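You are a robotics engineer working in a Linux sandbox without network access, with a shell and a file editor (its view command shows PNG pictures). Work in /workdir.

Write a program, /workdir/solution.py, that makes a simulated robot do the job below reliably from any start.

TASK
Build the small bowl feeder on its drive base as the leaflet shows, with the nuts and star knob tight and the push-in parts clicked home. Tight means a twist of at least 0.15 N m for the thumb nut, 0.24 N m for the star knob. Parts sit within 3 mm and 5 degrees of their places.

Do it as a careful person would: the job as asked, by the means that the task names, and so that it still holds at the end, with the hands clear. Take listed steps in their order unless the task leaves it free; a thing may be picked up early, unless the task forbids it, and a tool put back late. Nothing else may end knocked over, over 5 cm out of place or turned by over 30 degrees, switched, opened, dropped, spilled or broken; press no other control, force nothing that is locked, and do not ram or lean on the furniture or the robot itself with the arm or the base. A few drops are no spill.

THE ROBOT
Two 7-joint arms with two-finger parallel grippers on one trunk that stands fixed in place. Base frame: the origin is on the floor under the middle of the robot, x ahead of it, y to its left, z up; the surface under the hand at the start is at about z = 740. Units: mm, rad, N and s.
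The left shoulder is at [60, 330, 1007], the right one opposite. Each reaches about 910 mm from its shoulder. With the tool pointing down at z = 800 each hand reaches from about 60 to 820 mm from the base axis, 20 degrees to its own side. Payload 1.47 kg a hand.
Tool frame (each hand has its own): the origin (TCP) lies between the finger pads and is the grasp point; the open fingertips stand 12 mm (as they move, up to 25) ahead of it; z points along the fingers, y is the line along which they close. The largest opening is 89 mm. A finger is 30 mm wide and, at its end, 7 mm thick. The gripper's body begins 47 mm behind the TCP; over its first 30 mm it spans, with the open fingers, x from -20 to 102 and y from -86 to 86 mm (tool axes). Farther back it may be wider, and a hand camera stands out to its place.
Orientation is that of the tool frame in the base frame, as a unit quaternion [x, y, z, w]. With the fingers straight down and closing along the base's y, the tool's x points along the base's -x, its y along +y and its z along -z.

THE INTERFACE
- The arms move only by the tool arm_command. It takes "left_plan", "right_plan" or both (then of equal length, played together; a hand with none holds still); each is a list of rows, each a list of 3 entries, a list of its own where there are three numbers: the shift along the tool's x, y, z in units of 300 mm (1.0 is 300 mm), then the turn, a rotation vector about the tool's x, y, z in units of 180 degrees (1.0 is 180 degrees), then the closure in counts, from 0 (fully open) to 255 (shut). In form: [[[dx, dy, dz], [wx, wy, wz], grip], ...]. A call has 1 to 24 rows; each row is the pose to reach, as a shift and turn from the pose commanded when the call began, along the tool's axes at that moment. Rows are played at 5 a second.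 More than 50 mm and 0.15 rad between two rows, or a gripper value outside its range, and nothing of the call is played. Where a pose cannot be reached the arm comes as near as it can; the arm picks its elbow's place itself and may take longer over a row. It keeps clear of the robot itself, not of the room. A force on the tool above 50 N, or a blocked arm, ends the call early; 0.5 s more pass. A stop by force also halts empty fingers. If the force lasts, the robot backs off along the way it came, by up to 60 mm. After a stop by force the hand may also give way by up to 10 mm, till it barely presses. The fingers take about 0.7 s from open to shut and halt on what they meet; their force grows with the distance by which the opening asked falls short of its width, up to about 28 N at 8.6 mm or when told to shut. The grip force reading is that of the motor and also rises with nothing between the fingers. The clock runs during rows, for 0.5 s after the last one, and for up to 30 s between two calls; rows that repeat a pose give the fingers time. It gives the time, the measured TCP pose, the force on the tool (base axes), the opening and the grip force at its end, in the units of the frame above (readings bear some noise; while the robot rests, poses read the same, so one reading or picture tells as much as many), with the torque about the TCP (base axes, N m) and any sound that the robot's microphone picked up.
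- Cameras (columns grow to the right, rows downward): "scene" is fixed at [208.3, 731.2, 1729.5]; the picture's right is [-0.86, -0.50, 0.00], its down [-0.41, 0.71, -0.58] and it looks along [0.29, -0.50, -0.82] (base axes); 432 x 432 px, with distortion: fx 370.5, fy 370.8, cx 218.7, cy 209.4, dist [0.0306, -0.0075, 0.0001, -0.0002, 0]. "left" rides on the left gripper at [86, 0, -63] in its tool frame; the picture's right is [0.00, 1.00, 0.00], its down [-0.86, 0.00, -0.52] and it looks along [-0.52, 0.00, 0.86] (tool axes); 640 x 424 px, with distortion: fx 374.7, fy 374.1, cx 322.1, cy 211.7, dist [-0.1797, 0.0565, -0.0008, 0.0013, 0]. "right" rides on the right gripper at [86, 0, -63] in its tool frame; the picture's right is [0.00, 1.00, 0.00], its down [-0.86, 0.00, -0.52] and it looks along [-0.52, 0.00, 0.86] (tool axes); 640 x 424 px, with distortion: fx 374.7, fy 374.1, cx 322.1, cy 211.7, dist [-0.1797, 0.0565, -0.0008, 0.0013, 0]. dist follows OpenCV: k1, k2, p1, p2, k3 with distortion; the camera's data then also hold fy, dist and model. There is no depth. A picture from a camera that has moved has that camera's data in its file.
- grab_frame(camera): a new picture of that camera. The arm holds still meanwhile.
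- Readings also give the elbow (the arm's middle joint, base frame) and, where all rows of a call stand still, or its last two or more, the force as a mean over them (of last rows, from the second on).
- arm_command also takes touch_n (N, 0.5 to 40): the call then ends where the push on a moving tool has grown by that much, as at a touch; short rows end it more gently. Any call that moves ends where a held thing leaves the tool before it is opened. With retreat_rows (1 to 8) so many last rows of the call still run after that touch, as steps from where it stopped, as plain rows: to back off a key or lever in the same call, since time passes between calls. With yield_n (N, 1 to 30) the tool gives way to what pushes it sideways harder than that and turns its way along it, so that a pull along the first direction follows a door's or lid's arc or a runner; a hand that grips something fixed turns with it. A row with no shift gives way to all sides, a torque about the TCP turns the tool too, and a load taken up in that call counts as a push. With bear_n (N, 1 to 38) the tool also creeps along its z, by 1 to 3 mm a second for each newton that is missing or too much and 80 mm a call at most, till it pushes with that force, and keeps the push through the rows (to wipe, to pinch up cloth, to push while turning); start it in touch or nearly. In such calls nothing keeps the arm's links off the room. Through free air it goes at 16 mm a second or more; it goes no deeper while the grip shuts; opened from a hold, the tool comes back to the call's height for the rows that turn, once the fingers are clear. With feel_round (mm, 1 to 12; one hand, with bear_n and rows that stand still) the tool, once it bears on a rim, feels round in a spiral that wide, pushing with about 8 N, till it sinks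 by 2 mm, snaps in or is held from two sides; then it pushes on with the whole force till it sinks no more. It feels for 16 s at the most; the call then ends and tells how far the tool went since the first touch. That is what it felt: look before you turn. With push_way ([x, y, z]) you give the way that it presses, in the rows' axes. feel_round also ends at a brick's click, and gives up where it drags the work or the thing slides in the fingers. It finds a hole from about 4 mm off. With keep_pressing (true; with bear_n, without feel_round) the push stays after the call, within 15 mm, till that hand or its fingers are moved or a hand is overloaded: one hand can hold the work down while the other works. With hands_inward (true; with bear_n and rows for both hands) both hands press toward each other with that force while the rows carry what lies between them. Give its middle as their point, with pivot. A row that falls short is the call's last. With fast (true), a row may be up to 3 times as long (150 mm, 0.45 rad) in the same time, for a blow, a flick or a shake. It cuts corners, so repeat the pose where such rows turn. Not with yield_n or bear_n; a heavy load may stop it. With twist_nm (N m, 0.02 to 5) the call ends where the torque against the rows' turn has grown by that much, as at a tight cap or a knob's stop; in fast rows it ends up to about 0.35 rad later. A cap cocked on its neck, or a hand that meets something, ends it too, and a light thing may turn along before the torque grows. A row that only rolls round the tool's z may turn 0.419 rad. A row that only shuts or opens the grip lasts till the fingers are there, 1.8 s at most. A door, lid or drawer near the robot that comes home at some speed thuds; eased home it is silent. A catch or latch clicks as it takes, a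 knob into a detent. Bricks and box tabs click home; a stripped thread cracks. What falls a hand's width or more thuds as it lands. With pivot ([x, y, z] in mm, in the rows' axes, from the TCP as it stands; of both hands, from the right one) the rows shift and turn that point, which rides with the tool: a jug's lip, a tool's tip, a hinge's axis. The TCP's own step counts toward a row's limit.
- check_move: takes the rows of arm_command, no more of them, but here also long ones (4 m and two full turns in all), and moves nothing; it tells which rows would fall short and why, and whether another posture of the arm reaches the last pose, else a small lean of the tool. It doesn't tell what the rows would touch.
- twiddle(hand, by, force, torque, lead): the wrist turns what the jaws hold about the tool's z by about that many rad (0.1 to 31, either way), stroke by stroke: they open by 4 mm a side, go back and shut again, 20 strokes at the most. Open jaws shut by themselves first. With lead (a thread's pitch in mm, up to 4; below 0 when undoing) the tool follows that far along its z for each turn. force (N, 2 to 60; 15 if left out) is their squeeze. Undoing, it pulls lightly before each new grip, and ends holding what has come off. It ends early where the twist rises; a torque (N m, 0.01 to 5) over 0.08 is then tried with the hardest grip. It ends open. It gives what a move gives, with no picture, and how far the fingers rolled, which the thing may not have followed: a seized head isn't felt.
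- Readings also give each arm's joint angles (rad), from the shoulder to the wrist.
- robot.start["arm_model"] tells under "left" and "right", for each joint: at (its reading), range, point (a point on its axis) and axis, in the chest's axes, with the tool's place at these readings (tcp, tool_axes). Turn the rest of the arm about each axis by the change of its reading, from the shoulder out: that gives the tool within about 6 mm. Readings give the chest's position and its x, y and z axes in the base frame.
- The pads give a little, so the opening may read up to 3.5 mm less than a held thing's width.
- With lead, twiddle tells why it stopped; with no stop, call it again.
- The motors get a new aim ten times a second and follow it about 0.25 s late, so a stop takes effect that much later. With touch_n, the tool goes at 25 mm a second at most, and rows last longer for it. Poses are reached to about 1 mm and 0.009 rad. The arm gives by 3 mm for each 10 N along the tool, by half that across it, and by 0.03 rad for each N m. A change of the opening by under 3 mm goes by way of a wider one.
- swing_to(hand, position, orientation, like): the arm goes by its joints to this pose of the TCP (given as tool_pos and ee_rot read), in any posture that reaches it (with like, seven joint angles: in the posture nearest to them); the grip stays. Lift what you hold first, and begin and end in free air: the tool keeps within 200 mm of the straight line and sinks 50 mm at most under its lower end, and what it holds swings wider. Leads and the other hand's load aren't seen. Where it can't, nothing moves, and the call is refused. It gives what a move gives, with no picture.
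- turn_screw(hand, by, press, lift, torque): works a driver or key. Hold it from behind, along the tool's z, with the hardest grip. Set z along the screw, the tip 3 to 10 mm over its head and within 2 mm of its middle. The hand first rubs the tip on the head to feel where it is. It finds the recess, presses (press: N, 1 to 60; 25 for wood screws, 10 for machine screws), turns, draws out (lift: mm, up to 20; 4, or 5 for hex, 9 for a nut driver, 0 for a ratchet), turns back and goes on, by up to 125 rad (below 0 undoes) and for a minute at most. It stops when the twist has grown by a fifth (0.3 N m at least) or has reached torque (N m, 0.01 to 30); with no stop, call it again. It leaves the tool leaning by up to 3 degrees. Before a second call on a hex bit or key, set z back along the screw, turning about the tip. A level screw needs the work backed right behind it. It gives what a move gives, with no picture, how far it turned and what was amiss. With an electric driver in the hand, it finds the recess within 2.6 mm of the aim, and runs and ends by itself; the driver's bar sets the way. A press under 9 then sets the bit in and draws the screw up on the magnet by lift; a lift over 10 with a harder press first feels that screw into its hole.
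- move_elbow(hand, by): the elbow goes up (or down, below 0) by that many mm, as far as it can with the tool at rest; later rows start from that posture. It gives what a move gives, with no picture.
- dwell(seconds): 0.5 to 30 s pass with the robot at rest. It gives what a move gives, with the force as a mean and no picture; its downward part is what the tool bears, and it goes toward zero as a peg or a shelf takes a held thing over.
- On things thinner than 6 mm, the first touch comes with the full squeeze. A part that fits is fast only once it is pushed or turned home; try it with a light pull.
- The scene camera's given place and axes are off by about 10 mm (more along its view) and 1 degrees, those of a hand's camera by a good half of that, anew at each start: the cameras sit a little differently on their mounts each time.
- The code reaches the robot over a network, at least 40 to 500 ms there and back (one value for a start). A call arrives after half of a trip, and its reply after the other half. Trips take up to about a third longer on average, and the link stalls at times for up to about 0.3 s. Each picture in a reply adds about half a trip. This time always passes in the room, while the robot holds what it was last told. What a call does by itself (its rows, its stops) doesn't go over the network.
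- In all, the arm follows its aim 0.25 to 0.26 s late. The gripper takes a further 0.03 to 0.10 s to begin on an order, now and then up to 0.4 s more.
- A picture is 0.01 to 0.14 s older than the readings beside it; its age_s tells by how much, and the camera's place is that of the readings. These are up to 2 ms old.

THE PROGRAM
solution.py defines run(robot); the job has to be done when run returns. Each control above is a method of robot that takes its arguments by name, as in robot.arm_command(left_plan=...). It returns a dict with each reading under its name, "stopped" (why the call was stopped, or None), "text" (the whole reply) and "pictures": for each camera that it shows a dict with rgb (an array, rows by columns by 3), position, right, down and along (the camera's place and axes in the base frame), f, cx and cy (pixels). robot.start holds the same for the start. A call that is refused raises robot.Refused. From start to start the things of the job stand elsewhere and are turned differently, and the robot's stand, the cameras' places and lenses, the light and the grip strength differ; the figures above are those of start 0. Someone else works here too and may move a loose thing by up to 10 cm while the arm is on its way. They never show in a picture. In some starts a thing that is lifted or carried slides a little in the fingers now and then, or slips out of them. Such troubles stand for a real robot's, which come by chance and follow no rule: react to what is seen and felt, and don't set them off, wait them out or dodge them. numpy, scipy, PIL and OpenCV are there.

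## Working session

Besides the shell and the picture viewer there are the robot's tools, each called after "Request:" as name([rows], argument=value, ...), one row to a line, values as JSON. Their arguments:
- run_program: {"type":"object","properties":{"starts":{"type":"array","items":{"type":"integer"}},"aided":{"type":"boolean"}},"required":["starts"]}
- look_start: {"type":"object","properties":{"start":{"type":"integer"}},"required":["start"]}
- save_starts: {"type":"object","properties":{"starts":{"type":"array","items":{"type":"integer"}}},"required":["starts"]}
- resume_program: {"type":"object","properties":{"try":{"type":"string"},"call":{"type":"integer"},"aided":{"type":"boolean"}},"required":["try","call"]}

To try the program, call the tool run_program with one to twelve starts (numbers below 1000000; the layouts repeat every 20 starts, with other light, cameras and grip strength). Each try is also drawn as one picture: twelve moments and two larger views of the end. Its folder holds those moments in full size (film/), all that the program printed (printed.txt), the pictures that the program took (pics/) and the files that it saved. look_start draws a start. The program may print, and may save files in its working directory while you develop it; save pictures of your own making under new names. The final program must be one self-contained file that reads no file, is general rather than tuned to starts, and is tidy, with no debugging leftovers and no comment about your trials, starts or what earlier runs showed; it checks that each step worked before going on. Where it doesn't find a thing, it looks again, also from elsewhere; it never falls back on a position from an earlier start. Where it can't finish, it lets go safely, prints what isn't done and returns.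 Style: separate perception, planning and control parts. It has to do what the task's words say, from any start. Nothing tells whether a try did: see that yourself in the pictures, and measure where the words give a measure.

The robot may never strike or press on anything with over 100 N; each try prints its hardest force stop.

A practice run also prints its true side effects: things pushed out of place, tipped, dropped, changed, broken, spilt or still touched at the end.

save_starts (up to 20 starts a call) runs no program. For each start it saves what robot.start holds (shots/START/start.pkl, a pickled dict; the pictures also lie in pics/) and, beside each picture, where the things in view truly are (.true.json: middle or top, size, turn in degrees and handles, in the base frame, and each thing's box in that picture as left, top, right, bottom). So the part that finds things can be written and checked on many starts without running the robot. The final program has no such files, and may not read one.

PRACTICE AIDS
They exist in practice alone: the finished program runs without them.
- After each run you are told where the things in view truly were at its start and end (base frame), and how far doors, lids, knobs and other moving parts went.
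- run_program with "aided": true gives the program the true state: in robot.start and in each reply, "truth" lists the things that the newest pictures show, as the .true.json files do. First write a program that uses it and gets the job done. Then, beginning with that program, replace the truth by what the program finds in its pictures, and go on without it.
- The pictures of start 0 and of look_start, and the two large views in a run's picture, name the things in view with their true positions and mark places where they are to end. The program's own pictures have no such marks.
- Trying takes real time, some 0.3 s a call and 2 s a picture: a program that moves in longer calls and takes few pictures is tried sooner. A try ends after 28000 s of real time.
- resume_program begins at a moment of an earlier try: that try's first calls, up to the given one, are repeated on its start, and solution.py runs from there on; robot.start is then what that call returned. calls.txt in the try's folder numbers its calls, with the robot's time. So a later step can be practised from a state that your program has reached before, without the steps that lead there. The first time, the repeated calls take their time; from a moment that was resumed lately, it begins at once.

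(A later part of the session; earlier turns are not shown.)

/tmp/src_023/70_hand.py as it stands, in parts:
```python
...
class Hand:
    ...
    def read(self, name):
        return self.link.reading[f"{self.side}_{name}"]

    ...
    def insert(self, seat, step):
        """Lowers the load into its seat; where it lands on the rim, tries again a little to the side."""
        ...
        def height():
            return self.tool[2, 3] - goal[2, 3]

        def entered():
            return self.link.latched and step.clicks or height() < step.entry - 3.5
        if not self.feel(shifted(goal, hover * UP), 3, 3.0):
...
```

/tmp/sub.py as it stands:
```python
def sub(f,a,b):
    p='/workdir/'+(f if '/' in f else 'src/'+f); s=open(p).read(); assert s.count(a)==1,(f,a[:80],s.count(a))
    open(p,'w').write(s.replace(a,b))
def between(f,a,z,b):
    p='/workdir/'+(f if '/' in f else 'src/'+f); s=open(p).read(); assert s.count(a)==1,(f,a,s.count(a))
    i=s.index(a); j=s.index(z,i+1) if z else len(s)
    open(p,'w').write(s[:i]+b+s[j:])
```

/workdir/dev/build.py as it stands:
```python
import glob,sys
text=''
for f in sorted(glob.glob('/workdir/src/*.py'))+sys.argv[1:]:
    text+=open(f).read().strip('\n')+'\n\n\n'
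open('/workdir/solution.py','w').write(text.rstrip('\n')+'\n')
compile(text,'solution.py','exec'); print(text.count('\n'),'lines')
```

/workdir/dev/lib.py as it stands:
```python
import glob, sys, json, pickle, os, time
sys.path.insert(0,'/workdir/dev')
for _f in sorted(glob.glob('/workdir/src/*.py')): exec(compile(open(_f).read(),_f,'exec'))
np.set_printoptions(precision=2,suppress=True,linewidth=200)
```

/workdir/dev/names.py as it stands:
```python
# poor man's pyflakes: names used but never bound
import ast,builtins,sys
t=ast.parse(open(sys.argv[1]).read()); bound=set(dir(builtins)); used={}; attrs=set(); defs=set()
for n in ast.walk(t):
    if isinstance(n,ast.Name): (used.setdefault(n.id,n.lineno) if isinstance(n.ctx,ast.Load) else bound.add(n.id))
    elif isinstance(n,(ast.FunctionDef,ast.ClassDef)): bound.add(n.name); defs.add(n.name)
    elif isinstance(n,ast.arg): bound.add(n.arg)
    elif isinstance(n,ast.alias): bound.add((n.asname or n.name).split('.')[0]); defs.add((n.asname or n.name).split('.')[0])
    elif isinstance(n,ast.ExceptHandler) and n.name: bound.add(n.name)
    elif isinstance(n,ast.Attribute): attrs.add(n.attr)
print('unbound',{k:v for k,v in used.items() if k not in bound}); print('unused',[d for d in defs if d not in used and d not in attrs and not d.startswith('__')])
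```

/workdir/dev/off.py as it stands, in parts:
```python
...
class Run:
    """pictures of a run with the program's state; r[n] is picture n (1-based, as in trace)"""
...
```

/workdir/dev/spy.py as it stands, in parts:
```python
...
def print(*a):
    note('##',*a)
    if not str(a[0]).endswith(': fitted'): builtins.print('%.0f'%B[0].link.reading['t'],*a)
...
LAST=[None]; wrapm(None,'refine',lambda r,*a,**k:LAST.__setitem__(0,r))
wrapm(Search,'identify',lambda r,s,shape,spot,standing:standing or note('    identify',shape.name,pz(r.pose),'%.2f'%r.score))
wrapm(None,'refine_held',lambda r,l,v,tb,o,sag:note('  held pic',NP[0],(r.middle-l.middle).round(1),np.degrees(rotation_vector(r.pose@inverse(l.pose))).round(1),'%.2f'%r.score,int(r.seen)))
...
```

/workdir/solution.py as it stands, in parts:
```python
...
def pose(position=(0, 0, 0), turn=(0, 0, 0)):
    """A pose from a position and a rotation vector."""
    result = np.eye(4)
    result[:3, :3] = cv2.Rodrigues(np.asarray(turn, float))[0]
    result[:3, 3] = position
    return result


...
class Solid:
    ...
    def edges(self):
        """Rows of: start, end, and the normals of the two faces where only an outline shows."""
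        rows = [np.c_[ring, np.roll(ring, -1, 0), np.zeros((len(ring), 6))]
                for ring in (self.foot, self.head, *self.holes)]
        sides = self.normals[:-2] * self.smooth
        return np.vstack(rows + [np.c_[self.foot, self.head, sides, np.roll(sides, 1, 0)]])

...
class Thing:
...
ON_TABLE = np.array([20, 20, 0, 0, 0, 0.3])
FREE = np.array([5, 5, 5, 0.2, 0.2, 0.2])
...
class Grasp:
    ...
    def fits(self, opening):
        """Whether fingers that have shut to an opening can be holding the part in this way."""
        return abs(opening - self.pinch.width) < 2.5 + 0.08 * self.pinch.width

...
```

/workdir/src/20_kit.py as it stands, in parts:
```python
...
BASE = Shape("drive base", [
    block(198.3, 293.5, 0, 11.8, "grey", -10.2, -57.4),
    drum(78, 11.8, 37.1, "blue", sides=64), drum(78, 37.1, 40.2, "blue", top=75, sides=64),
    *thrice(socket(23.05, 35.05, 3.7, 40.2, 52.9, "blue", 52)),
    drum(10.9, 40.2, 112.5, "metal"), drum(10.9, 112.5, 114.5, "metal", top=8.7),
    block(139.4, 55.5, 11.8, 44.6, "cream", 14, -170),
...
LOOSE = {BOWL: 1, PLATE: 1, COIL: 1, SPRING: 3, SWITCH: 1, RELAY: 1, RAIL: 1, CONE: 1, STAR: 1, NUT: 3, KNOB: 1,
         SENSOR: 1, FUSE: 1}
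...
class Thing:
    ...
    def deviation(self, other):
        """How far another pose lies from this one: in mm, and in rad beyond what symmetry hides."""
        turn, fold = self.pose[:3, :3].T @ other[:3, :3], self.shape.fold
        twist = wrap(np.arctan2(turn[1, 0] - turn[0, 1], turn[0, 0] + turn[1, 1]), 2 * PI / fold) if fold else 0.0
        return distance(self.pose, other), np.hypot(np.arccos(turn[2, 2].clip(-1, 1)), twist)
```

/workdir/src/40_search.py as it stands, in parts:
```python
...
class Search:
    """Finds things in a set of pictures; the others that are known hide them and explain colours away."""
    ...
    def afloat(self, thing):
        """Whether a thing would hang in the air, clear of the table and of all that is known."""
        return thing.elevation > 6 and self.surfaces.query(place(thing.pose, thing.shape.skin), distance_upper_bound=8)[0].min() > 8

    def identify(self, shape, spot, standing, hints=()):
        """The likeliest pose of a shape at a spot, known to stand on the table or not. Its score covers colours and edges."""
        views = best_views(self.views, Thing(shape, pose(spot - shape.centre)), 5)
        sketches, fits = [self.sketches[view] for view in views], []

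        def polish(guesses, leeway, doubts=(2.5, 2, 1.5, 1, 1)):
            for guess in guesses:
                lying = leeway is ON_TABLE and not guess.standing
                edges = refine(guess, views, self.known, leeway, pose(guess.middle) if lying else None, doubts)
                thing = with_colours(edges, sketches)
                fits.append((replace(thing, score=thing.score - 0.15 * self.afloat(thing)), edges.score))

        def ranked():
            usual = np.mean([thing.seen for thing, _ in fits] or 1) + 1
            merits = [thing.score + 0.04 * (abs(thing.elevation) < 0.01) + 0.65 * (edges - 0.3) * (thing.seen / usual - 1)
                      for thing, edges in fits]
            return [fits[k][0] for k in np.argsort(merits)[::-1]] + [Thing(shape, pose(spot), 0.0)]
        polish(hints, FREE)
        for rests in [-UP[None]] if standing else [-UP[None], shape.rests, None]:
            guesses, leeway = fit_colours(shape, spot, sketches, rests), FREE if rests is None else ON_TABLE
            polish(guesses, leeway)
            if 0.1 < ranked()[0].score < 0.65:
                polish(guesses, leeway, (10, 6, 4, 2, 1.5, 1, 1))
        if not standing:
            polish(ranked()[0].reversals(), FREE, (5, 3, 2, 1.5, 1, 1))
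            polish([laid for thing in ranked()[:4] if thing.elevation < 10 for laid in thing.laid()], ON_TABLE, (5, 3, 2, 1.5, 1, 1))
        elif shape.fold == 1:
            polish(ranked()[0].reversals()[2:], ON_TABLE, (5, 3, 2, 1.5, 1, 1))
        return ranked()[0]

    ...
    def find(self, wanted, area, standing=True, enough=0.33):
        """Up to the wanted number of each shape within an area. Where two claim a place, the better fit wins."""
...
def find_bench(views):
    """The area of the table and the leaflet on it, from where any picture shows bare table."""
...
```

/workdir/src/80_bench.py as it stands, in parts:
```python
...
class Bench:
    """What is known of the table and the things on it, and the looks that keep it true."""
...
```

```bash
cd /workdir; cat > /tmp/e.py <<'E'
exec(open('/workdir/dev/sub.py').read())
between('40_search.py','                fits.append((replace(thing, score=thing.score - 0.15','        polish(hints, FREE)','''                fits.append((replace(thing, score=thing.score - 0.15 * self.afloat(thing)), edges.score, leeway is ON_TABLE))

        def ranked():
            usual = np.mean([fit[0].seen for fit in fits] or 1) + 1
            merits = [thing.score + 0.04 * resting + 0.65 * (edges - 0.3) * (thing.seen / usual - 1) for thing, edges, resting in fits]
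            return [fits[k][0] for k in np.argsort(merits)[::-1]] + [Thing(shape, pose(spot), 0.0)]
''')
sub('70_hand.py','''return self.link.latched and step.clicks or height() < step.entry - 3.5''','''return self.link.latched and step.clicks or height() < step.entry - (2.8 if step.clicks else 3.5)''')
sub('dev/spy.py','lambda r,s,shape,spot,standing:standing','lambda r,s,shape,spot,standing,*a:standing')
E
python /tmp/e.py; python dev/build.py; python dev/names.py solution.py; OMP_NUM_THREADS=1 timeout 400 python dev/reloc.py '022_start37' '023_start51' | cut -c1-170; cat dev/all2.py | head -30
```

```text
2268 lines
unbound {}
unused ['run']
10
022_start37 relay         was [ 622.6 -380.8    0. ] tilt 0 (3 pics) | [ 622.5 -380.7    0. ] tilt 0 0.56 el -0.0 16s
022_start37 relay         was [ 590.8 -348.2   11.5] tilt 91 (6 pics) | [ 590.7 -348.1   10.8] tilt 90 0.65 -> [ 590.8 -348.2   10.8] tilt 90 0.62 el -0.0 29s
022_start37 relay         was [ 630.5 -467.4    0. ] tilt 0 (3 pics) | [ 630.5 -467.4    0. ] tilt 0 0.56 el -0.0 16s
023_start51 relay         was [347.   -4.7   0. ] tilt 0 (3 pics) | [346.9  -4.7   0. ] tilt 0 0.64 el -0.0 22s
023_start51 fuse          was [ 556.9 -134.     8.5] tilt 89 (6 pics) | [ 556.9 -134.2    9. ] tilt 93 0.64 -> [ 557.2 -134.     9. ] tilt 93 0.64 el 0.0 29s
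023_start51 thumb nut     was [ 307.  -192.6   -0. ] tilt 0 (3 pics) | [ 306.8 -192.6    0. ] tilt 0 0.73 el -0.0 24s
023_start51 spring pack   was [333.6 103.2  -0. ] tilt 0 (3 pics) | [333.7 103.1  -0. ] tilt 0 0.58 el -0.0 34s
023_start51 thumb nut     was [ 678.9 -398.     2.3] tilt 21 (6 pics) | [ 670.8 -403.9    4.8] tilt 48 0.72 -> [ 671.  -404.2    4.8] tilt 48 0.73 el -0.0 DIFF 30s
023_start51 thumb nut     was [ 673.9 -403.    20.1] tilt 156 (6 pics) | [ 671.  -404.     4.8] tilt 48 0.73 -> [ 671.  -404.1    4.8] tilt 48 0.72 el -0.0 DIFF 25s
023_start51 thumb nut     was [ 673.5 -402.9   20. ] tilt 155 (30 pics) | [ 670.9 -404.     4.8] tilt 48 0.73 -> [ 670.9 -404.     4.8] tilt 48 0.73 el -0.0 DIFF 17s
from off import *
from multiprocessing import Pool
SH={s.name:s for s in [BASE,LEAFLET,RACK,FULL_RACK,PILLAR,POST,*LOOSE]}
def f(d):
    V,cams,truth=loadviews(d); t0=time.time(); S=[v for v in V if v.tag=='survey']; out=[d]
    old=[Thing(SH[n],p) for n,p in pickle.load(open(d+'/scene.pkl','rb'))[1]]
    table,L=find_bench(S); s=Search(S,table,[L]); s.ENOUGH=.1; b=s.find({BASE:1},table)
    out.append(' '.join('%s %.2f %s'%(t.pose[:2,3],t.score,getattr(t,'note','')) for t,ok in s.trace)+' t=%.0f'%(time.time()-t0))
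    if not b: print(out); return
    b=b[0]; calibrate([b],S,[],(16,10,6,2)); calibrate([b],V,[],(16,10,6,4,2,1.5,1))
    table,L=find_bench(V); s=Search(V,table,[b,L]); t1=time.time()
    for group in ([FULL_RACK,BOWL,PLATE,COIL],[SPRING,SWITCH,RAIL,CONE],[RELAY,STAR,NUT,KNOB,SENSOR,FUSE]):
        s.find({g:LOOSE.get(g,1) for g in group},table)
    out.append('t=%.0f'%(time.time()-t1))
    def err(t):
        c=[o.deviation(t.pose) for o in old if o.shape is t.shape]; return min(c) if c else (99,9)
    out.append('OK  '+' '.join('%s %.2f%s'%(t.shape.name.split()[-1],t.score,'' if err(t)[0]<1.5 and err(t)[1]<.06 else '!!(%.1f %.2f)'%err(t)) for t,ok in s.trace if ok)+' n=%d'%len(s.known))
    out.append('rej '+' '.join('%s %.2f%s%s'%(t.shape.name.split()[-1],t.score,t.note,'!!' if err(t)[0]<3 else '') for t,ok in s.trace if not ok and t.score>.22))
    print('\n   '.join(map(str,out)))
if __name__=='__main__':
    cv2.setNumThreads(1)
    with Pool(2) as p: p.map(f,[RUNS[int(a)] for a in sys.argv[1:]] or RUNS,1)
```

```bash
cd /workdir; cat > /tmp/a.py <<'E'
import sys; sys.path.insert(0,'/workdir/dev')
from off import *
from multiprocessing import Pool
def f(name):
    r=Run(name); k=[k for k,m in enumerate(r.meta) if len(m['things'])>18][0]; V=[r[n] for n in range(1,k+1)]; old=r[k+1].things
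    table,L=find_bench(V); b=Search(V,table,[L]).find({BASE:1},table,enough=.2); s=Search(V,table,b+[L]); out=[]
    for g in Bench.GROUPS:
        for t in s.find({x:LOOSE.get(x,1) for x in g},table):
            e=min([o.deviation(t.pose) for o in old if o.shape.name==t.shape.name] or [(99,9)]); out.append('%s %.2f%s%s'%(t.shape.name.split()[-1],t.score,'' if t.standing else ' NOTSTANDING','' if e[0]<1.5 else ' !!%.1f'%e[0]))
    print(name,len(b),len(out),' '.join(out),flush=True)
cv2.setNumThreads(1)
with Pool(2) as p: p.map(f,['023_start45','023_start39','023_start22','023_start56'],1)
E
OMP_NUM_THREADS=1 timeout 500 python /tmp/a.py; python dev/build.py dev/spy.py
```

```text
023_start39 1 18 bowl 0.66 plate 0.64 coil 0.64 rack 0.56 rail 0.76 cone 0.75 switch 0.63 pack 0.58 pack 0.57 pack 0.50 knob 0.80 nut 0.77 nut 0.74 nut 0.73 fuse 0.70 sensor 0.61 relay 0.61 knob 0.56
023_start45 1 18 plate 0.69 coil 0.67 bowl 0.60 rack 0.58 cone 0.67 switch 0.63 rail 0.56 !!1.9 pack 0.56 pack 0.56 pack 0.49 knob 0.78 nut 0.76 fuse 0.72 nut 0.71 sensor 0.62 nut 0.57 relay 0.56 knob 0.54
023_start22 1 18 bowl 0.72 plate 0.71 coil 0.65 rack 0.58 rail 0.81 cone 0.78 switch 0.69 pack 0.59 pack 0.53 pack 0.51 knob 0.83 nut 0.79 nut 0.75 fuse 0.73 nut 0.72 sensor 0.67 relay 0.64 knob 0.57
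023_start56 1 18 plate 0.69 bowl 0.65 coil 0.60 rack 0.50 cone 0.76 rail 0.68 pack 0.59 pack 0.56 pack 0.55 switch 0.51 knob 0.80 nut 0.73 fuse 0.69 nut 0.67 relay 0.60 nut 0.56 sensor 0.55 knob 0.55
2340 lines
```

Request:
run_program(starts=[45,51,23,24,26,27,28,30,36,58,59,60])

```text
start 45: the program ran to its end; ended at 2801 s after 962 calls; force stops 0; side effects: none; picture: runs/024_start45/film.png
truly, at the start (base frame, mm): magnet coil middle [459.0, 240.0, 768.0], turned 173.0 degrees; leaf spring pack middle [633.0, 165.0, 788.0], turned -168.0 degrees; leaf spring pack middle [249.0, 302.0, 788.0], turned 57.0 degrees; leaf spring pack middle [298.0, 194.0, 788.0], turned 5.0 degrees; armature plate middle [351.0, 516.0, 773.0], turned 5.0 degrees; feeder bowl middle [544.0, 447.0, 767.0], turned -117.0 degrees; centre cone middle [285.0, -56.0, 746.0], turned -147.0 degrees; feed rail middle [776.0, -137.0, 748.0], turned 85.0 degrees; square post middle [565.0, -320.0, 834.0], turned -90.0 degrees; level switch middle [338.0, -287.0, 762.0], turned -86.0 degrees; thumb nut middle [480.0, -222.0, 747.0], turned -96.0 degrees; thumb nut middle [400.0, -442.0, 747.0], turned 11.0 degrees; thumb nut middle [265.0, -239.0, 747.0], turned 133.0 degrees; star knob middle [311.0, -456.0, 755.0], turned 46.0 degrees; rail pillar middle [565.0, -200.0, 833.0], turned -90.0 degrees; rail pillar middle [565.0, -260.0, 833.0], turned -90.0 degrees
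truly, at the end (base frame, mm): magnet coil middle [481.0, 105.0, 808.0], turned 157.0 degrees; leaf spring pack middle [532.0, 105.0, 828.0], turned -90.0 degrees; leaf spring pack middle [454.0, 60.0, 828.0], turned 149.0 degrees; leaf spring pack middle [454.0, 150.0, 828.0], turned 29.0 degrees; armature plate middle [490.0, 109.0, 889.0], turned -89.0 degrees; feeder bowl middle [477.0, 106.0, 915.0], turned -88.0 degrees; centre cone middle [480.0, 106.0, 904.0], turned -118.0 degrees; feed rail middle [396.0, -15.0, 925.0], turned -90.0 degrees; square post middle [515.0, 0.0, 842.0], turned -90.0 degrees; level switch middle [515.0, 27.0, 932.0], turned -90.0 degrees; thumb nut middle [460.0, 153.0, 871.0], turned 123.0 degrees; star knob middle [480.0, 105.0, 924.0], turned 64.0 degrees; rail pillar middle [389.0, 20.0, 841.0], turned -52.0 degrees; rail pillar middle [389.0, -50.0, 841.0], turned -44.0 degrees; rail sensor middle [388.0, -15.0, 941.0], turned -90.0 degrees; plug-in relay middle [538.0, -65.0, 804.0], turned -90.0 degrees
288 relay: the relay is not where it was; trying again
   found [ 431.6 -411.     0. ] tilt 0 yaw 175 
614 spring pack: the spring pack did not find its seat; setting it down
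   found [494.2 293.   16.4] tilt 89 yaw 179 
   found [428.4 247.1  16.4] tilt 89 yaw 90 
2039 rail pillar: the rail pillar slipped out of the fingers; trying again
   found [ 563.9 -260.5    4.2] tilt 6 yaw -137 
2400 level switch: the level switch slipped out of the fingers; trying again
   found [ 513.8 -166.5   15.1] tilt 89 yaw 91 
2534 level switch: the level switch slipped out of the fingers; trying again
   found [ 403.5 -177.1   13.7] tilt 90 yaw -134 
   found [ 432.6 -317.9    0. ] tilt 0 yaw 128 
2801 The feeder is built.
calls 962 pics 146 real 4703 cpu 537

start 51: the program ran to its end; ended at 2142 s after 708 calls; force stops 0; side effects: none; picture: runs/024_start51/film.png
truly, at the start (base frame, mm): magnet coil middle [634.0, 238.0, 768.0], turned 32.0 degrees; leaf spring pack middle [380.0, 233.0, 788.0], turned 3.0 degrees; leaf spring pack middle [265.0, 115.0, 788.0], turned -153.0 degrees; leaf spring pack middle [563.0, 229.0, 788.0], turned -106.0 degrees; armature plate middle [318.0, 399.0, 773.0], turned -43.0 degrees; feeder bowl middle [531.0, 443.0, 767.0], turned 137.0 degrees; centre cone middle [687.0, -291.0, 746.0], turned -116.0 degrees; feed rail middle [473.0, -450.0, 748.0], turned -85.0 degrees; square post middle [565.0, -320.0, 834.0], turned -90.0 degrees; level switch middle [652.0, 1.0, 762.0], turned 32.0 degrees; thumb nut middle [446.0, -116.0, 747.0], turned 101.0 degrees; thumb nut middle [349.0, -278.0, 747.0], turned 130.0 degrees; thumb nut middle [647.0, -428.0, 747.0], turned 124.0 degrees; star knob middle [459.0, -306.0, 755.0], turned -101.0 degrees; rail pillar middle [565.0, -200.0, 833.0], turned -90.0 degrees; rail pillar middle [565.0, -260.0, 833.0], turned -90.0 degrees
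truly, at the end (base frame, mm): leaf spring pack middle [455.0, 150.0, 828.0], turned 29.0 degrees; feeder bowl middle [478.0, 106.0, 915.0], turned -90.0 degrees; centre cone middle [481.0, 107.0, 904.0], turned -75.0 degrees; feed rail middle [396.0, -15.0, 925.0], turned -90.0 degrees; square post middle [515.0, 0.0, 842.0], turned -90.0 degrees; level switch middle [516.0, 27.0, 932.0], turned -91.0 degrees; star knob middle [480.0, 106.0, 924.0], turned -50.0 degrees; rail pillar middle [389.0, 20.0, 841.0], turned -52.0 degrees; rail pillar middle [389.0, -50.0, 841.0], turned -52.0 degrees; rail sensor middle [387.0, -15.0, 940.0], turned 90.0 degrees; plug-in relay middle [538.0, -65.0, 804.0], turned -90.0 degrees; fuse carrier middle [493.0, -65.0, 799.0], turned -65.0 degrees; speed knob middle [448.0, -65.0, 795.0], turned 95.0 degrees
971 thumb nut: the thumb nut slipped out of the fingers; trying again
   found [ 666.3 -210.5   15. ] tilt 180 yaw -92 
   found [ 652.1 -161.4    0. ] tilt 0 yaw -180 
1157 thumb nut: the fingers shut to 0 mm, which does not fit the thumb nut; trying again
1162 thumb nut: the thumb nut is not where it was; trying again
   found [ 734.6 -213.3    0. ] tilt 0 yaw -180 
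1506 centre cone: the centre cone slipped out of the fingers; trying again
   found [480.6 106.7 158.6] tilt 0 yaw 162 
2142 The feeder is built.
calls 708 pics 115 real 3681 cpu 367

start 23: the program ran to its end; ended at 2057 s after 658 calls; force stops 0; side effects: none; picture: runs/024_start23/film.png
truly, at the start (base frame, mm): magnet coil middle [586.0, 310.0, 768.0], turned -98.0 degrees; leaf spring pack middle [457.0, 326.0, 788.0], turned -87.0 degrees; leaf spring pack middle [359.0, 262.0, 788.0], turned -79.0 degrees; leaf spring pack middle [684.0, 159.0, 788.0], turned -18.0 degrees; armature plate middle [342.0, 473.0, 773.0], turned 58.0 degrees; feeder bowl middle [538.0, 491.0, 767.0], turned 73.0 degrees; centre cone middle [726.0, -308.0, 746.0], turned 52.0 degrees; feed rail middle [419.0, -440.0, 748.0], turned -4.0 degrees; square post middle [615.0, -270.0, 834.0], turned -90.0 degrees; level switch middle [333.0, 137.0, 762.0], turned -26.0 degrees; thumb nut middle [530.0, -331.0, 747.0], turned 49.0 degrees; thumb nut middle [461.0, -83.0, 747.0], turned 96.0 degrees; thumb nut middle [374.0, -41.0, 747.0], turned 37.0 degrees; star knob middle [405.0, -194.0, 755.0], turned -177.0 degrees; rail pillar middle [615.0, -150.0, 833.0], turned -90.0 degrees; rail pillar middle [615.0, -210.0, 833.0], turned -90.0 degrees
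truly, at the end (base frame, mm): leaf spring pack middle [505.0, 200.0, 828.0], turned 29.0 degrees; leaf spring pack middle [503.0, 110.0, 828.0], turned 149.0 degrees; feeder bowl middle [528.0, 154.0, 915.0], turned -89.0 degrees; centre cone middle [531.0, 154.0, 904.0], turned 87.0 degrees; feed rail middle [446.0, 36.0, 925.0], turned -90.0 degrees; square post middle [565.0, 50.0, 842.0], turned -90.0 degrees; level switch middle [565.0, 77.0, 932.0], turned -89.0 degrees; star knob middle [531.0, 155.0, 924.0], turned -176.0 degrees; rail pillar middle [439.0, 70.0, 841.0], turned -56.0 degrees; rail pillar middle [439.0, 0.0, 841.0], turned -56.0 degrees; rail sensor middle [437.0, 36.0, 940.0], turned -90.0 degrees; plug-in relay middle [588.0, -15.0, 804.0], turned -90.0 degrees; fuse carrier middle [543.0, -14.0, 799.0], turned -93.0 degrees; speed knob middle [498.0, -15.0, 795.0], turned 89.0 degrees
826 thumb nut: the fingers shut to 0 mm, which does not fit the thumb nut; trying again
831 thumb nut: the thumb nut is not where it was; trying again
   found [348.   31.2  -0. ] tilt 0 yaw -0 
2057 The feeder is built.
calls 658 pics 98 real 3515 cpu 242

start 24: the program ran to its end; ended at 1819 s after 687 calls; force stops 0; side effects: none; picture: runs/024_start24/film.png
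truly, at the start (base frame, mm): magnet coil middle [370.0, 14.0, 768.0], turned 24.0 degrees; leaf spring pack middle [332.0, -158.0, 788.0], turned -54.0 degrees; leaf spring pack middle [347.0, 215.0, 788.0], turned 24.0 degrees; leaf spring pack middle [387.0, 132.0, 788.0], turned -137.0 degrees; armature plate middle [351.0, 326.0, 773.0], turned -176.0 degrees; feeder bowl middle [571.0, 292.0, 767.0], turned 177.0 degrees; centre cone middle [420.0, -548.0, 746.0], turned 83.0 degrees; feed rail middle [463.0, -425.0, 748.0], turned 67.0 degrees; square post middle [615.0, -420.0, 834.0], turned -90.0 degrees; level switch middle [570.0, -524.0, 762.0], turned -179.0 degrees; thumb nut middle [520.0, -262.0, 747.0], turned 68.0 degrees; thumb nut middle [368.0, -95.0, 747.0], turned 21.0 degrees; thumb nut middle [716.0, -215.0, 747.0], turned 48.0 degrees; star knob middle [710.0, -338.0, 755.0], turned 21.0 degrees; rail pillar middle [615.0, -300.0, 833.0], turned -90.0 degrees; rail pillar middle [615.0, -360.0, 833.0], turned -90.0 degrees
truly, at the end (base frame, mm): leaf spring pack middle [582.0, 5.0, 828.0], turned -90.0 degrees; armature plate middle [529.0, -5.0, 889.0], turned 151.0 degrees; feeder bowl middle [528.0, 5.0, 915.0], turned -89.0 degrees; centre cone middle [531.0, 5.0, 904.0], turned -170.0 degrees; feed rail middle [446.0, -114.0, 925.0], turned -90.0 degrees; square post middle [565.0, -100.0, 842.0], turned -90.0 degrees; level switch middle [565.0, -73.0, 932.0], turned -89.0 degrees; star knob middle [531.0, 5.0, 924.0], turned 8.0 degrees; rail pillar middle [439.0, -80.0, 841.0], turned -64.0 degrees; rail pillar middle [439.0, -150.0, 841.0], turned -64.0 degrees; rail sensor middle [437.0, -114.0, 940.0], turned -90.0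 degrees; plug-in relay middle [588.0, -165.0, 804.0], turned -90.0 degrees; fuse carrier middle [544.0, -165.0, 799.0], turned -43.0 degrees; speed knob middle [498.0, -165.0, 795.0], turned -100.0 degrees
1170 centre cone: the centre cone slipped out of the fingers; trying again
   found [ 413.8 -494.5    8.9] tilt 20 yaw -132 
1819 The feeder is built.
calls 687 pics 103 real 3305 cpu 257

start 26: the program ran to its end; ended at 2725 s after 906 calls; force stops 1, the hardest at 50 N; side effects: none; picture: runs/024_start26/film.png
truly, at the start (base frame, mm): magnet coil middle [716.0, 223.0, 768.0], turned -166.0 degrees; leaf spring pack middle [503.0, 380.0, 788.0], turned 52.0 degrees; leaf spring pack middle [413.0, 205.0, 788.0], turned 150.0 degrees; leaf spring pack middle [721.0, 138.0, 788.0], turned -172.0 degrees; armature plate middle [446.0, 494.0, 773.0], turned 162.0 degrees; feeder bowl middle [669.0, 426.0, 767.0], turned -1.0 degrees; centre cone middle [586.0, -188.0, 746.0], turned 67.0 degrees; feed rail middle [452.0, -193.0, 748.0], turned -112.0 degrees; square post middle [665.0, -320.0, 834.0], turned -90.0 degrees; level switch middle [748.0, -179.0, 762.0], turned -50.0 degrees; thumb nut middle [373.0, -148.0, 747.0], turned -31.0 degrees; thumb nut middle [423.0, 17.0, 747.0], turned -146.0 degrees; thumb nut middle [503.0, -468.0, 747.0], turned 66.0 degrees; star knob middle [620.0, -370.0, 755.0], turned 15.0 degrees; rail pillar middle [665.0, -200.0, 833.0], turned -90.0 degrees; rail pillar middle [665.0, -260.0, 833.0], turned -90.0 degrees
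truly, at the end (base frame, mm): magnet coil middle [580.0, 106.0, 808.0], turned 179.0 degrees; leaf spring pack middle [554.0, 60.0, 828.0], turned 149.0 degrees; leaf spring pack middle [554.0, 150.0, 828.0], turned 29.0 degrees; leaf spring pack middle [632.0, 105.0, 828.0], turned -91.0 degrees; armature plate middle [578.0, 94.0, 889.0], turned 151.0 degrees; feeder bowl middle [577.0, 105.0, 915.0], turned -89.0 degrees; centre cone middle [580.0, 104.0, 904.0], turned 95.0 degrees; feed rail middle [496.0, -15.0, 925.0], turned -90.0 degrees; square post middle [615.0, 0.0, 842.0], turned 0.0 degrees; level switch middle [616.0, 27.0, 932.0], turned -91.0 degrees; star knob middle [580.0, 105.0, 924.0], turned 57.0 degrees; rail pillar middle [489.0, 20.0, 841.0], turned -63.0 degrees; rail pillar middle [489.0, -50.0, 841.0], turned -64.0 degrees; rail sensor middle [487.0, -15.0, 940.0], turned 90.0 degrees; plug-in relay middle [638.0, -65.0, 804.0], turned 90.0 degrees; fuse carrier middle [593.0, -64.0, 799.0], turned -85.0 degrees
1024 thumb nut: the thumb nut is not where it was; trying again
   found [ 529.  -517.3    0. ] tilt 0 yaw -0 
1806 rail sensor: the right arm did not get through: stopped in row 14 (right hand): the force on the tool passed its limit at 50 N (the readings are from after the stop); the commanded pose is now the measured one; trying again
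1876 square post: it has been moved; trying again
   found [556.6 -68.8  71.9] tilt 112 yaw -73 
2348 square post: the fingers met something on their way in; trying again
2363 square post: the square post is not where it was; trying again
   found [660.6  -9.2  20.9] tilt 94 yaw -1 
   found [ 389.2 -376.6    6.7] tilt 90 yaw 146 
2725 The feeder is built.
calls 906 pics 146 real 4428 cpu 416

start 27: the program ran to its end; ended at 2009 s after 687 calls; force stops 0; side effects: none; picture: runs/024_start27/film.png
truly, at the start (base frame, mm): magnet coil middle [302.0, 155.0, 768.0], turned -92.0 degrees; leaf spring pack middle [307.0, 292.0, 788.0], turned 173.0 degrees; leaf spring pack middle [366.0, 187.0, 788.0], turned 5.0 degrees; leaf spring pack middle [527.0, 241.0, 788.0], turned 89.0 degrees; armature plate middle [321.0, 434.0, 773.0], turned 70.0 degrees; feeder bowl middle [521.0, 390.0, 767.0], turned -52.0 degrees; centre cone middle [310.0, -410.0, 746.0], turned -159.0 degrees; feed rail middle [678.0, -413.0, 748.0], turned 39.0 degrees; square post middle [565.0, -370.0, 834.0], turned -90.0 degrees; level switch middle [389.0, -234.0, 762.0], turned 21.0 degrees; thumb nut middle [332.0, -69.0, 747.0], turned 28.0 degrees; thumb nut middle [646.0, -89.0, 747.0], turned -143.0 degrees; thumb nut middle [243.0, -116.0, 747.0], turned 73.0 degrees; star knob middle [306.0, -313.0, 755.0], turned 80.0 degrees; rail pillar middle [565.0, -250.0, 833.0], turned -90.0 degrees; rail pillar middle [565.0, -310.0, 833.0], turned -90.0 degrees
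truly, at the end (base frame, mm): magnet coil middle [480.0, 56.0, 808.0], turned -93.0 degrees; leaf spring pack middle [454.0, 10.0, 828.0], turned 149.0 degrees; leaf spring pack middle [455.0, 100.0, 828.0], turned 30.0 degrees; leaf spring pack middle [532.0, 55.0, 828.0], turned -90.0 degrees; armature plate middle [472.0, 62.0, 889.0], turned 31.0 degrees; feeder bowl middle [477.0, 55.0, 915.0], turned -89.0 degrees; centre cone middle [480.0, 55.0, 904.0], turned -102.0 degrees; feed rail middle [396.0, -64.0, 925.0], turned -90.0 degrees; square post middle [515.0, -50.0, 842.0], turned -90.0 degrees; level switch middle [516.0, -23.0, 932.0], turned -93.0 degrees; thumb nut middle [460.0, 103.0, 871.0], turned 12.0 degrees; star knob middle [480.0, 55.0, 924.0], turned 63.0 degrees; rail pillar middle [389.0, -30.0, 841.0], turned -50.0 degrees; rail pillar middle [389.0, -100.0, 841.0], turned -64.0 degrees; rail sensor middle [387.0, -64.0, 940.0], turned 90.0 degrees; plug-in relay middle [538.0, -115.0, 804.0], turned 90.0 degrees
264 fuse: the fingers met something on their way in; trying again
2009 The feeder is built.
calls 687 pics 97 real 3745 cpu 457

start 28: the program ran to its end; ended at 2541 s after 996 calls; force stops 0; side effects: none; picture: runs/024_start28/film.png
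truly, at the start (base frame, mm): magnet coil middle [383.0, 85.0, 768.0], turned -142.0 degrees; leaf spring pack middle [534.0, 492.0, 788.0], turned -102.0 degrees; leaf spring pack middle [406.0, -23.0, 788.0], turned -39.0 degrees; leaf spring pack middle [736.0, -45.0, 788.0], turned 90.0 degrees; armature plate middle [393.0, 349.0, 773.0], turned 30.0 degrees; feeder bowl middle [616.0, 300.0, 767.0], turned -19.0 degrees; centre cone middle [399.0, -255.0, 746.0], turned 105.0 degrees; feed rail middle [491.0, -387.0, 748.0], turned 12.0 degrees; square post middle [665.0, -370.0, 834.0], turned -90.0 degrees; level switch middle [419.0, -477.0, 762.0], turned 101.0 degrees; thumb nut middle [573.0, -212.0, 747.0], turned 134.0 degrees; thumb nut middle [498.0, -451.0, 747.0], turned -113.0 degrees; star knob middle [386.0, -89.0, 755.0], turned -115.0 degrees; rail pillar middle [665.0, -250.0, 833.0], turned -90.0 degrees; rail pillar middle [665.0, -310.0, 833.0], turned -90.0 degrees; rail sensor middle [720.0, -354.0, 755.0], turned -11.0 degrees
truly, at the end (base frame, mm): feeder bowl middle [578.0, 53.0, 915.0], turned -89.0 degrees; centre cone middle [580.0, 54.0, 904.0], turned 130.0 degrees; level switch middle [615.0, -23.0, 932.0], turned -90.0 degrees; star knob middle [580.0, 54.0, 924.0], turned -119.0 degrees; rail pillar middle [489.0, -30.0, 841.0], turned -58.0 degrees; plug-in relay middle [638.0, -115.0, 804.0], turned -90.0 degrees; fuse carrier middle [594.0, -115.0, 799.0], turned 162.0 degrees; speed knob middle [548.0, -115.0, 795.0], turned -52.0 degrees
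318 magnet coil: the magnet coil is not where it was; trying again
   found [373.7 152.    0. ] tilt 0 yaw 96 
653 spring pack: the spring pack did not find its seat; setting it down
   found [539.3 184.6  16.4] tilt 89 yaw 150 
1094 thumb nut: the thumb nut slipped out of the fingers; trying again
   found [ 530.1 -200.6   15. ] tilt 180 yaw -53 
   found [ 536.  -266.3   10.6] tilt 90 yaw 1 
   found [ 534.8 -250.1    0. ] tilt 0 yaw -0 
1392 thumb nut: the thumb nut slipped out of the fingers; trying again
   found [ 490.6 -193.4    0. ] tilt 0 yaw 0 
2206 rail pillar: the rail pillar slipped out of the fingers; trying again
   found [ 511.2 -182.1   -0. ] tilt 0 yaw 90 
2541 The feeder is built.
calls 996 pics 146 real 4352 cpu 496

start 30: the program ran to its end; ended at 1760 s after 637 calls; force stops 0; side effects: none; picture: runs/024_start30/film.png
truly, at the start (base frame, mm): magnet coil middle [365.0, 55.0, 768.0], turned -57.0 degrees; leaf spring pack middle [588.0, 269.0, 788.0], turned 50.0 degrees; leaf spring pack middle [352.0, 133.0, 788.0], turned 86.0 degrees; leaf spring pack middle [348.0, 193.0, 788.0], turned 11.0 degrees; armature plate middle [345.0, 483.0, 773.0], turned 141.0 degrees; feeder bowl middle [548.0, 464.0, 767.0], turned 115.0 degrees; centre cone middle [480.0, -169.0, 746.0], turned -131.0 degrees; feed rail middle [699.0, -403.0, 748.0], turned 166.0 degrees; square post middle [615.0, -320.0, 834.0], turned -90.0 degrees; level switch middle [336.0, -92.0, 762.0], turned 179.0 degrees; thumb nut middle [683.0, -56.0, 747.0], turned 155.0 degrees; thumb nut middle [345.0, -241.0, 747.0], turned 158.0 degrees; thumb nut middle [392.0, -177.0, 747.0], turned 43.0 degrees; star knob middle [327.0, -185.0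, 755.0], turned 42.0 degrees; rail pillar middle [615.0, -200.0, 833.0], turned -90.0 degrees; rail pillar middle [615.0, -260.0, 833.0], turned -90.0 degrees
truly, at the end (base frame, mm): leaf spring pack middle [504.0, 150.0, 828.0], turned 29.0 degrees; feeder bowl middle [528.0, 104.0, 915.0], turned -90.0 degrees; centre cone middle [531.0, 105.0, 904.0], turned -113.0 degrees; feed rail middle [446.0, -14.0, 925.0], turned -90.0 degrees; square post middle [565.0, 0.0, 842.0], turned -90.0 degrees; level switch middle [565.0, 26.0, 932.0], turned -89.0 degrees; star knob middle [531.0, 104.0, 924.0], turned 62.0 degrees; rail pillar middle [439.0, 20.0, 841.0], turned -65.0 degrees; rail pillar middle [439.0, -50.0, 841.0], turned -65.0 degrees; rail sensor middle [437.0, -14.0, 940.0], turned 90.0 degrees; plug-in relay middle [588.0, -65.0, 804.0], turned 90.0 degrees; fuse carrier middle [544.0, -65.0, 799.0], turned -23.0 degrees
1760 The feeder is built.
calls 637 pics 93 real 3233 cpu 224

start 36: the program ran to its end; ended at 1803 s after 653 calls; force stops 0; side effects: none; picture: runs/024_start36/film.png
truly, at the start (base frame, mm): magnet coil middle [561.0, 162.0, 768.0], turned -58.0 degrees; leaf spring pack middle [421.0, 164.0, 788.0], turned -91.0 degrees; leaf spring pack middle [430.0, 113.0, 788.0], turned 88.0 degrees; leaf spring pack middle [635.0, -1.0, 788.0], turned -41.0 degrees; armature plate middle [321.0, 423.0, 773.0], turned 131.0 degrees; feeder bowl middle [529.0, 393.0, 767.0], turned 93.0 degrees; centre cone middle [317.0, -214.0, 746.0], turned 89.0 degrees; feed rail middle [701.0, -373.0, 748.0], turned -49.0 degrees; square post middle [565.0, -420.0, 834.0], turned -90.0 degrees; level switch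 middle [391.0, -448.0, 762.0], turned 142.0 degrees; thumb nut middle [505.0, -219.0, 747.0], turned -86.0 degrees; thumb nut middle [298.0, -443.0, 747.0], turned 109.0 degrees; thumb nut middle [670.0, -173.0, 747.0], turned -5.0 degrees; star knob middle [338.0, -72.0, 755.0], turned -76.0 degrees; rail pillar middle [565.0, -300.0, 833.0], turned -90.0 degrees; rail pillar middle [565.0, -360.0, 833.0], turned -90.0 degrees
truly, at the end (base frame, mm): magnet coil middle [480.0, 4.0, 808.0], turned -72.0 degrees; leaf spring pack middle [454.0, -40.0, 828.0], turned 149.0 degrees; leaf spring pack middle [454.0, 50.0, 828.0], turned 29.0 degrees; leaf spring pack middle [532.0, 5.0, 828.0], turned -91.0 degrees; armature plate middle [471.0, 12.0, 889.0], turned 31.0 degrees; feeder bowl middle [477.0, 5.0, 915.0], turned -89.0 degrees; centre cone middle [480.0, 5.0, 904.0], turned 112.0 degrees; feed rail middle [396.0, -114.0, 925.0], turned -90.0 degrees; square post middle [515.0, -100.0, 842.0], turned -90.0 degrees; level switch middle [515.0, -74.0, 932.0], turned -91.0 degrees; thumb nut middle [532.0, -2.0, 871.0], turned -63.0 degrees; thumb nut middle [448.0, -36.0, 871.0], turned 157.0 degrees; star knob middle [479.0, 5.0, 924.0], turned -59.0 degrees; rail pillar middle [389.0, -80.0, 841.0], turned -59.0 degrees; rail pillar middle [389.0, -150.0, 841.0], turned -59.0 degrees; rail sensor middle [387.0, -114.0, 940.0], turned 90.0 degrees
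486 armature plate: the armature plate slipped out of the fingers; trying again
   found [413.5 291.    0. ] tilt 0 yaw -170 
1803 The feeder is built.
calls 653 pics 102 real 3298 cpu 240

start 58: the program ran to its end; ended at 1801 s after 593 calls; force stops 0; side effects: none; picture: runs/024_start58/film.png
truly, at the start (base frame, mm): magnet coil middle [715.0, 19.0, 768.0], turned -164.0 degrees; leaf spring pack middle [398.0, 147.0, 788.0], turned -75.0 degrees; leaf spring pack middle [405.0, 68.0, 788.0], turned -88.0 degrees; leaf spring pack middle [642.0, 324.0, 788.0], turned -116.0 degrees; armature plate middle [427.0, 317.0, 773.0], turned -48.0 degrees; feeder bowl middle [630.0, 473.0, 767.0], turned 167.0 degrees; centre cone middle [380.0, -149.0, 746.0], turned 107.0 degrees; feed rail middle [776.0, -355.0, 748.0], turned -113.0 degrees; square post middle [665.0, -320.0, 834.0], turned -90.0 degrees; level switch middle [756.0, -101.0, 762.0], turned 139.0 degrees; thumb nut middle [415.0, 15.0, 747.0], turned 97.0 degrees; thumb nut middle [497.0, -176.0, 747.0], turned 137.0 degrees; thumb nut middle [435.0, -54.0, 747.0], turned 32.0 degrees; star knob middle [414.0, -458.0, 755.0], turned 157.0 degrees; rail pillar middle [665.0, -200.0, 833.0], turned -90.0 degrees; rail pillar middle [665.0, -260.0, 833.0], turned -90.0 degrees
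truly, at the end (base frame, mm): leaf spring pack middle [554.0, 150.0, 828.0], turned 29.0 degrees; feeder bowl middle [578.0, 106.0, 915.0], turned -90.0 degrees; centre cone middle [581.0, 105.0, 904.0], turned 140.0 degrees; feed rail middle [496.0, -14.0, 925.0], turned -90.0 degrees; square post middle [615.0, 0.0, 842.0], turned -90.0 degrees; level switch middle [615.0, 27.0, 932.0], turned -90.0 degrees; star knob middle [581.0, 106.0, 924.0], turned -178.0 degrees; rail pillar middle [489.0, 20.0, 841.0], turned -70.0 degrees; rail pillar middle [489.0, -50.0, 841.0], turned -70.0 degrees; rail sensor middle [487.0, -14.0, 940.0], turned 90.0 degrees; plug-in relay middle [638.0, -65.0, 804.0], turned 90.0 degrees; fuse carrier middle [594.0, -65.0, 799.0], turned -22.0 degrees
1801 The feeder is built.
calls 593 pics 93 real 3227 cpu 221

start 59: the program ran to its end; ended at 1922 s after 709 calls; force stops 0; side effects: none; picture: runs/024_start59/film.png
truly, at the start (base frame, mm): magnet coil middle [666.0, 19.0, 768.0], turned -136.0 degrees; leaf spring pack middle [394.0, 134.0, 788.0], turned 154.0 degrees; leaf spring pack middle [319.0, 154.0, 788.0], turned -114.0 degrees; leaf spring pack middle [596.0, 126.0, 788.0], turned 163.0 degrees; armature plate middle [359.0, 262.0, 773.0], turned -164.0 degrees; feeder bowl middle [595.0, 367.0, 767.0], turned 45.0 degrees; centre cone middle [623.0, -487.0, 746.0], turned 42.0 degrees; feed rail middle [440.0, -389.0, 748.0], turned 72.0 degrees; square post middle [615.0, -420.0, 834.0], turned -90.0 degrees; level switch middle [358.0, 30.0, 762.0], turned 3.0 degrees; thumb nut middle [511.0, -588.0, 747.0], turned 39.0 degrees; thumb nut middle [701.0, -418.0, 747.0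], turned -155.0 degrees; thumb nut middle [460.0, -270.0, 747.0], turned -163.0 degrees; star knob middle [403.0, -234.0, 755.0], turned 169.0 degrees; rail pillar middle [615.0, -300.0, 833.0], turned -90.0 degrees; rail pillar middle [615.0, -360.0, 833.0], turned -90.0 degrees
truly, at the end (base frame, mm): magnet coil middle [530.0, 4.0, 808.0], turned -142.0 degrees; leaf spring pack middle [505.0, 50.0, 828.0], turned 29.0 degrees; leaf spring pack middle [504.0, -40.0, 828.0], turned 149.0 degrees; leaf spring pack middle [582.0, 5.0, 828.0], turned -90.0 degrees; armature plate middle [528.0, -6.0, 889.0], turned 151.0 degrees; feeder bowl middle [528.0, 5.0, 915.0], turned -89.0 degrees; feed rail middle [446.0, -115.0, 925.0], turned -90.0 degrees; square post middle [565.0, -100.0, 842.0], turned -91.0 degrees; level switch middle [566.0, -73.0, 932.0], turned -93.0 degrees; thumb nut middle [498.0, -36.0, 871.0], turned 73.0 degrees; star knob middle [530.0, 5.0, 924.0], turned -177.0 degrees; rail pillar middle [439.0, -80.0, 841.0], turned -53.0 degrees; rail pillar middle [439.0, -150.0, 841.0], turned -69.0 degrees; rail sensor middle [437.0, -115.0, 940.0], turned 90.0 degrees; plug-in relay middle [588.0, -165.0, 804.0], turned -90.0 degrees; fuse carrier middle [543.0, -164.0, 799.0], turned -133.0 degrees
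374 spring pack: the spring pack slipped out of the fingers; trying again
   found [645.7 114.1  10.9] tilt 90 yaw -164 
1922 The feeder is built.
calls 709 pics 105 real 3503 cpu 315

start 60: the program ran to its end; ended at 2303 s after 810 calls; force stops 0; side effects: none; picture: runs/024_start60/film.png
truly, at the start (base frame, mm): magnet coil middle [709.0, 15.0, 768.0], turned -93.0 degrees; leaf spring pack middle [354.0, -2.0, 788.0], turned 6.0 degrees; leaf spring pack middle [633.0, 300.0, 788.0], turned 56.0 degrees; leaf spring pack middle [340.0, 341.0, 788.0], turned -75.0 degrees; armature plate middle [313.0, 169.0, 773.0], turned 36.0 degrees; feeder bowl middle [526.0, 537.0, 767.0], turned 133.0 degrees; centre cone middle [488.0, -96.0, 746.0], turned 180.0 degrees; feed rail middle [573.0, -373.0, 748.0], turned -173.0 degrees; square post middle [615.0, -270.0, 834.0], turned -90.0 degrees; level switch middle [351.0, -368.0, 762.0], turned 97.0 degrees; thumb nut middle [664.0, 102.0, 747.0], turned -98.0 degrees; thumb nut middle [453.0, -406.0, 747.0], turned -87.0 degrees; thumb nut middle [549.0, -109.0, 747.0], turned 70.0 degrees; star knob middle [773.0, -124.0, 755.0], turned 33.0 degrees; rail pillar middle [615.0, -150.0, 833.0], turned -90.0 degrees; rail pillar middle [615.0, -210.0, 833.0], turned -90.0 degrees
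truly, at the end (base frame, mm): magnet coil middle [531.0, 155.0, 808.0], turned -75.0 degrees; leaf spring pack middle [504.0, 111.0, 828.0], turned 149.0 degrees; leaf spring pack middle [582.0, 155.0, 828.0], turned -90.0 degrees; leaf spring pack middle [504.0, 200.0, 828.0], turned 29.0 degrees; armature plate middle [522.0, 162.0, 889.0], turned 31.0 degrees; feeder bowl middle [527.0, 156.0, 915.0], turned -89.0 degrees; centre cone middle [529.0, 155.0, 904.0], turned -156.0 degrees; feed rail middle [446.0, 35.0, 925.0], turned -90.0 degrees; square post middle [565.0, 50.0, 842.0], turned -90.0 degrees; level switch middle [565.0, 77.0, 931.0], turned -90.0 degrees; star knob middle [530.0, 155.0, 924.0], turned 63.0 degrees; rail pillar middle [438.0, 70.0, 841.0], turned -55.0 degrees; rail pillar middle [439.0, 0.0, 841.0], turned -56.0 degrees; rail sensor middle [437.0, 35.0, 940.0], turned 90.0 degrees; plug-in relay middle [588.0, -15.0, 804.0], turned 90.0 degrees; fuse carrier middle [543.0, -15.0, 799.0], turned -81.0 degrees
310 relay: the fingers shut to 0 mm, which does not fit the relay; trying again
324 relay: the relay is not where it was; trying again
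   found [ 299.2 -103.8    0. ] tilt 0 yaw -84 
518 spring pack: the spring pack slipped out of the fingers; trying again
   found [665.2 215.2   0. ] tilt 0 yaw 150 
768 spring pack: the spring pack did not find its seat; setting it down
2303 The feeder is built.
calls 810 pics 110 real 3931 cpu 300
```

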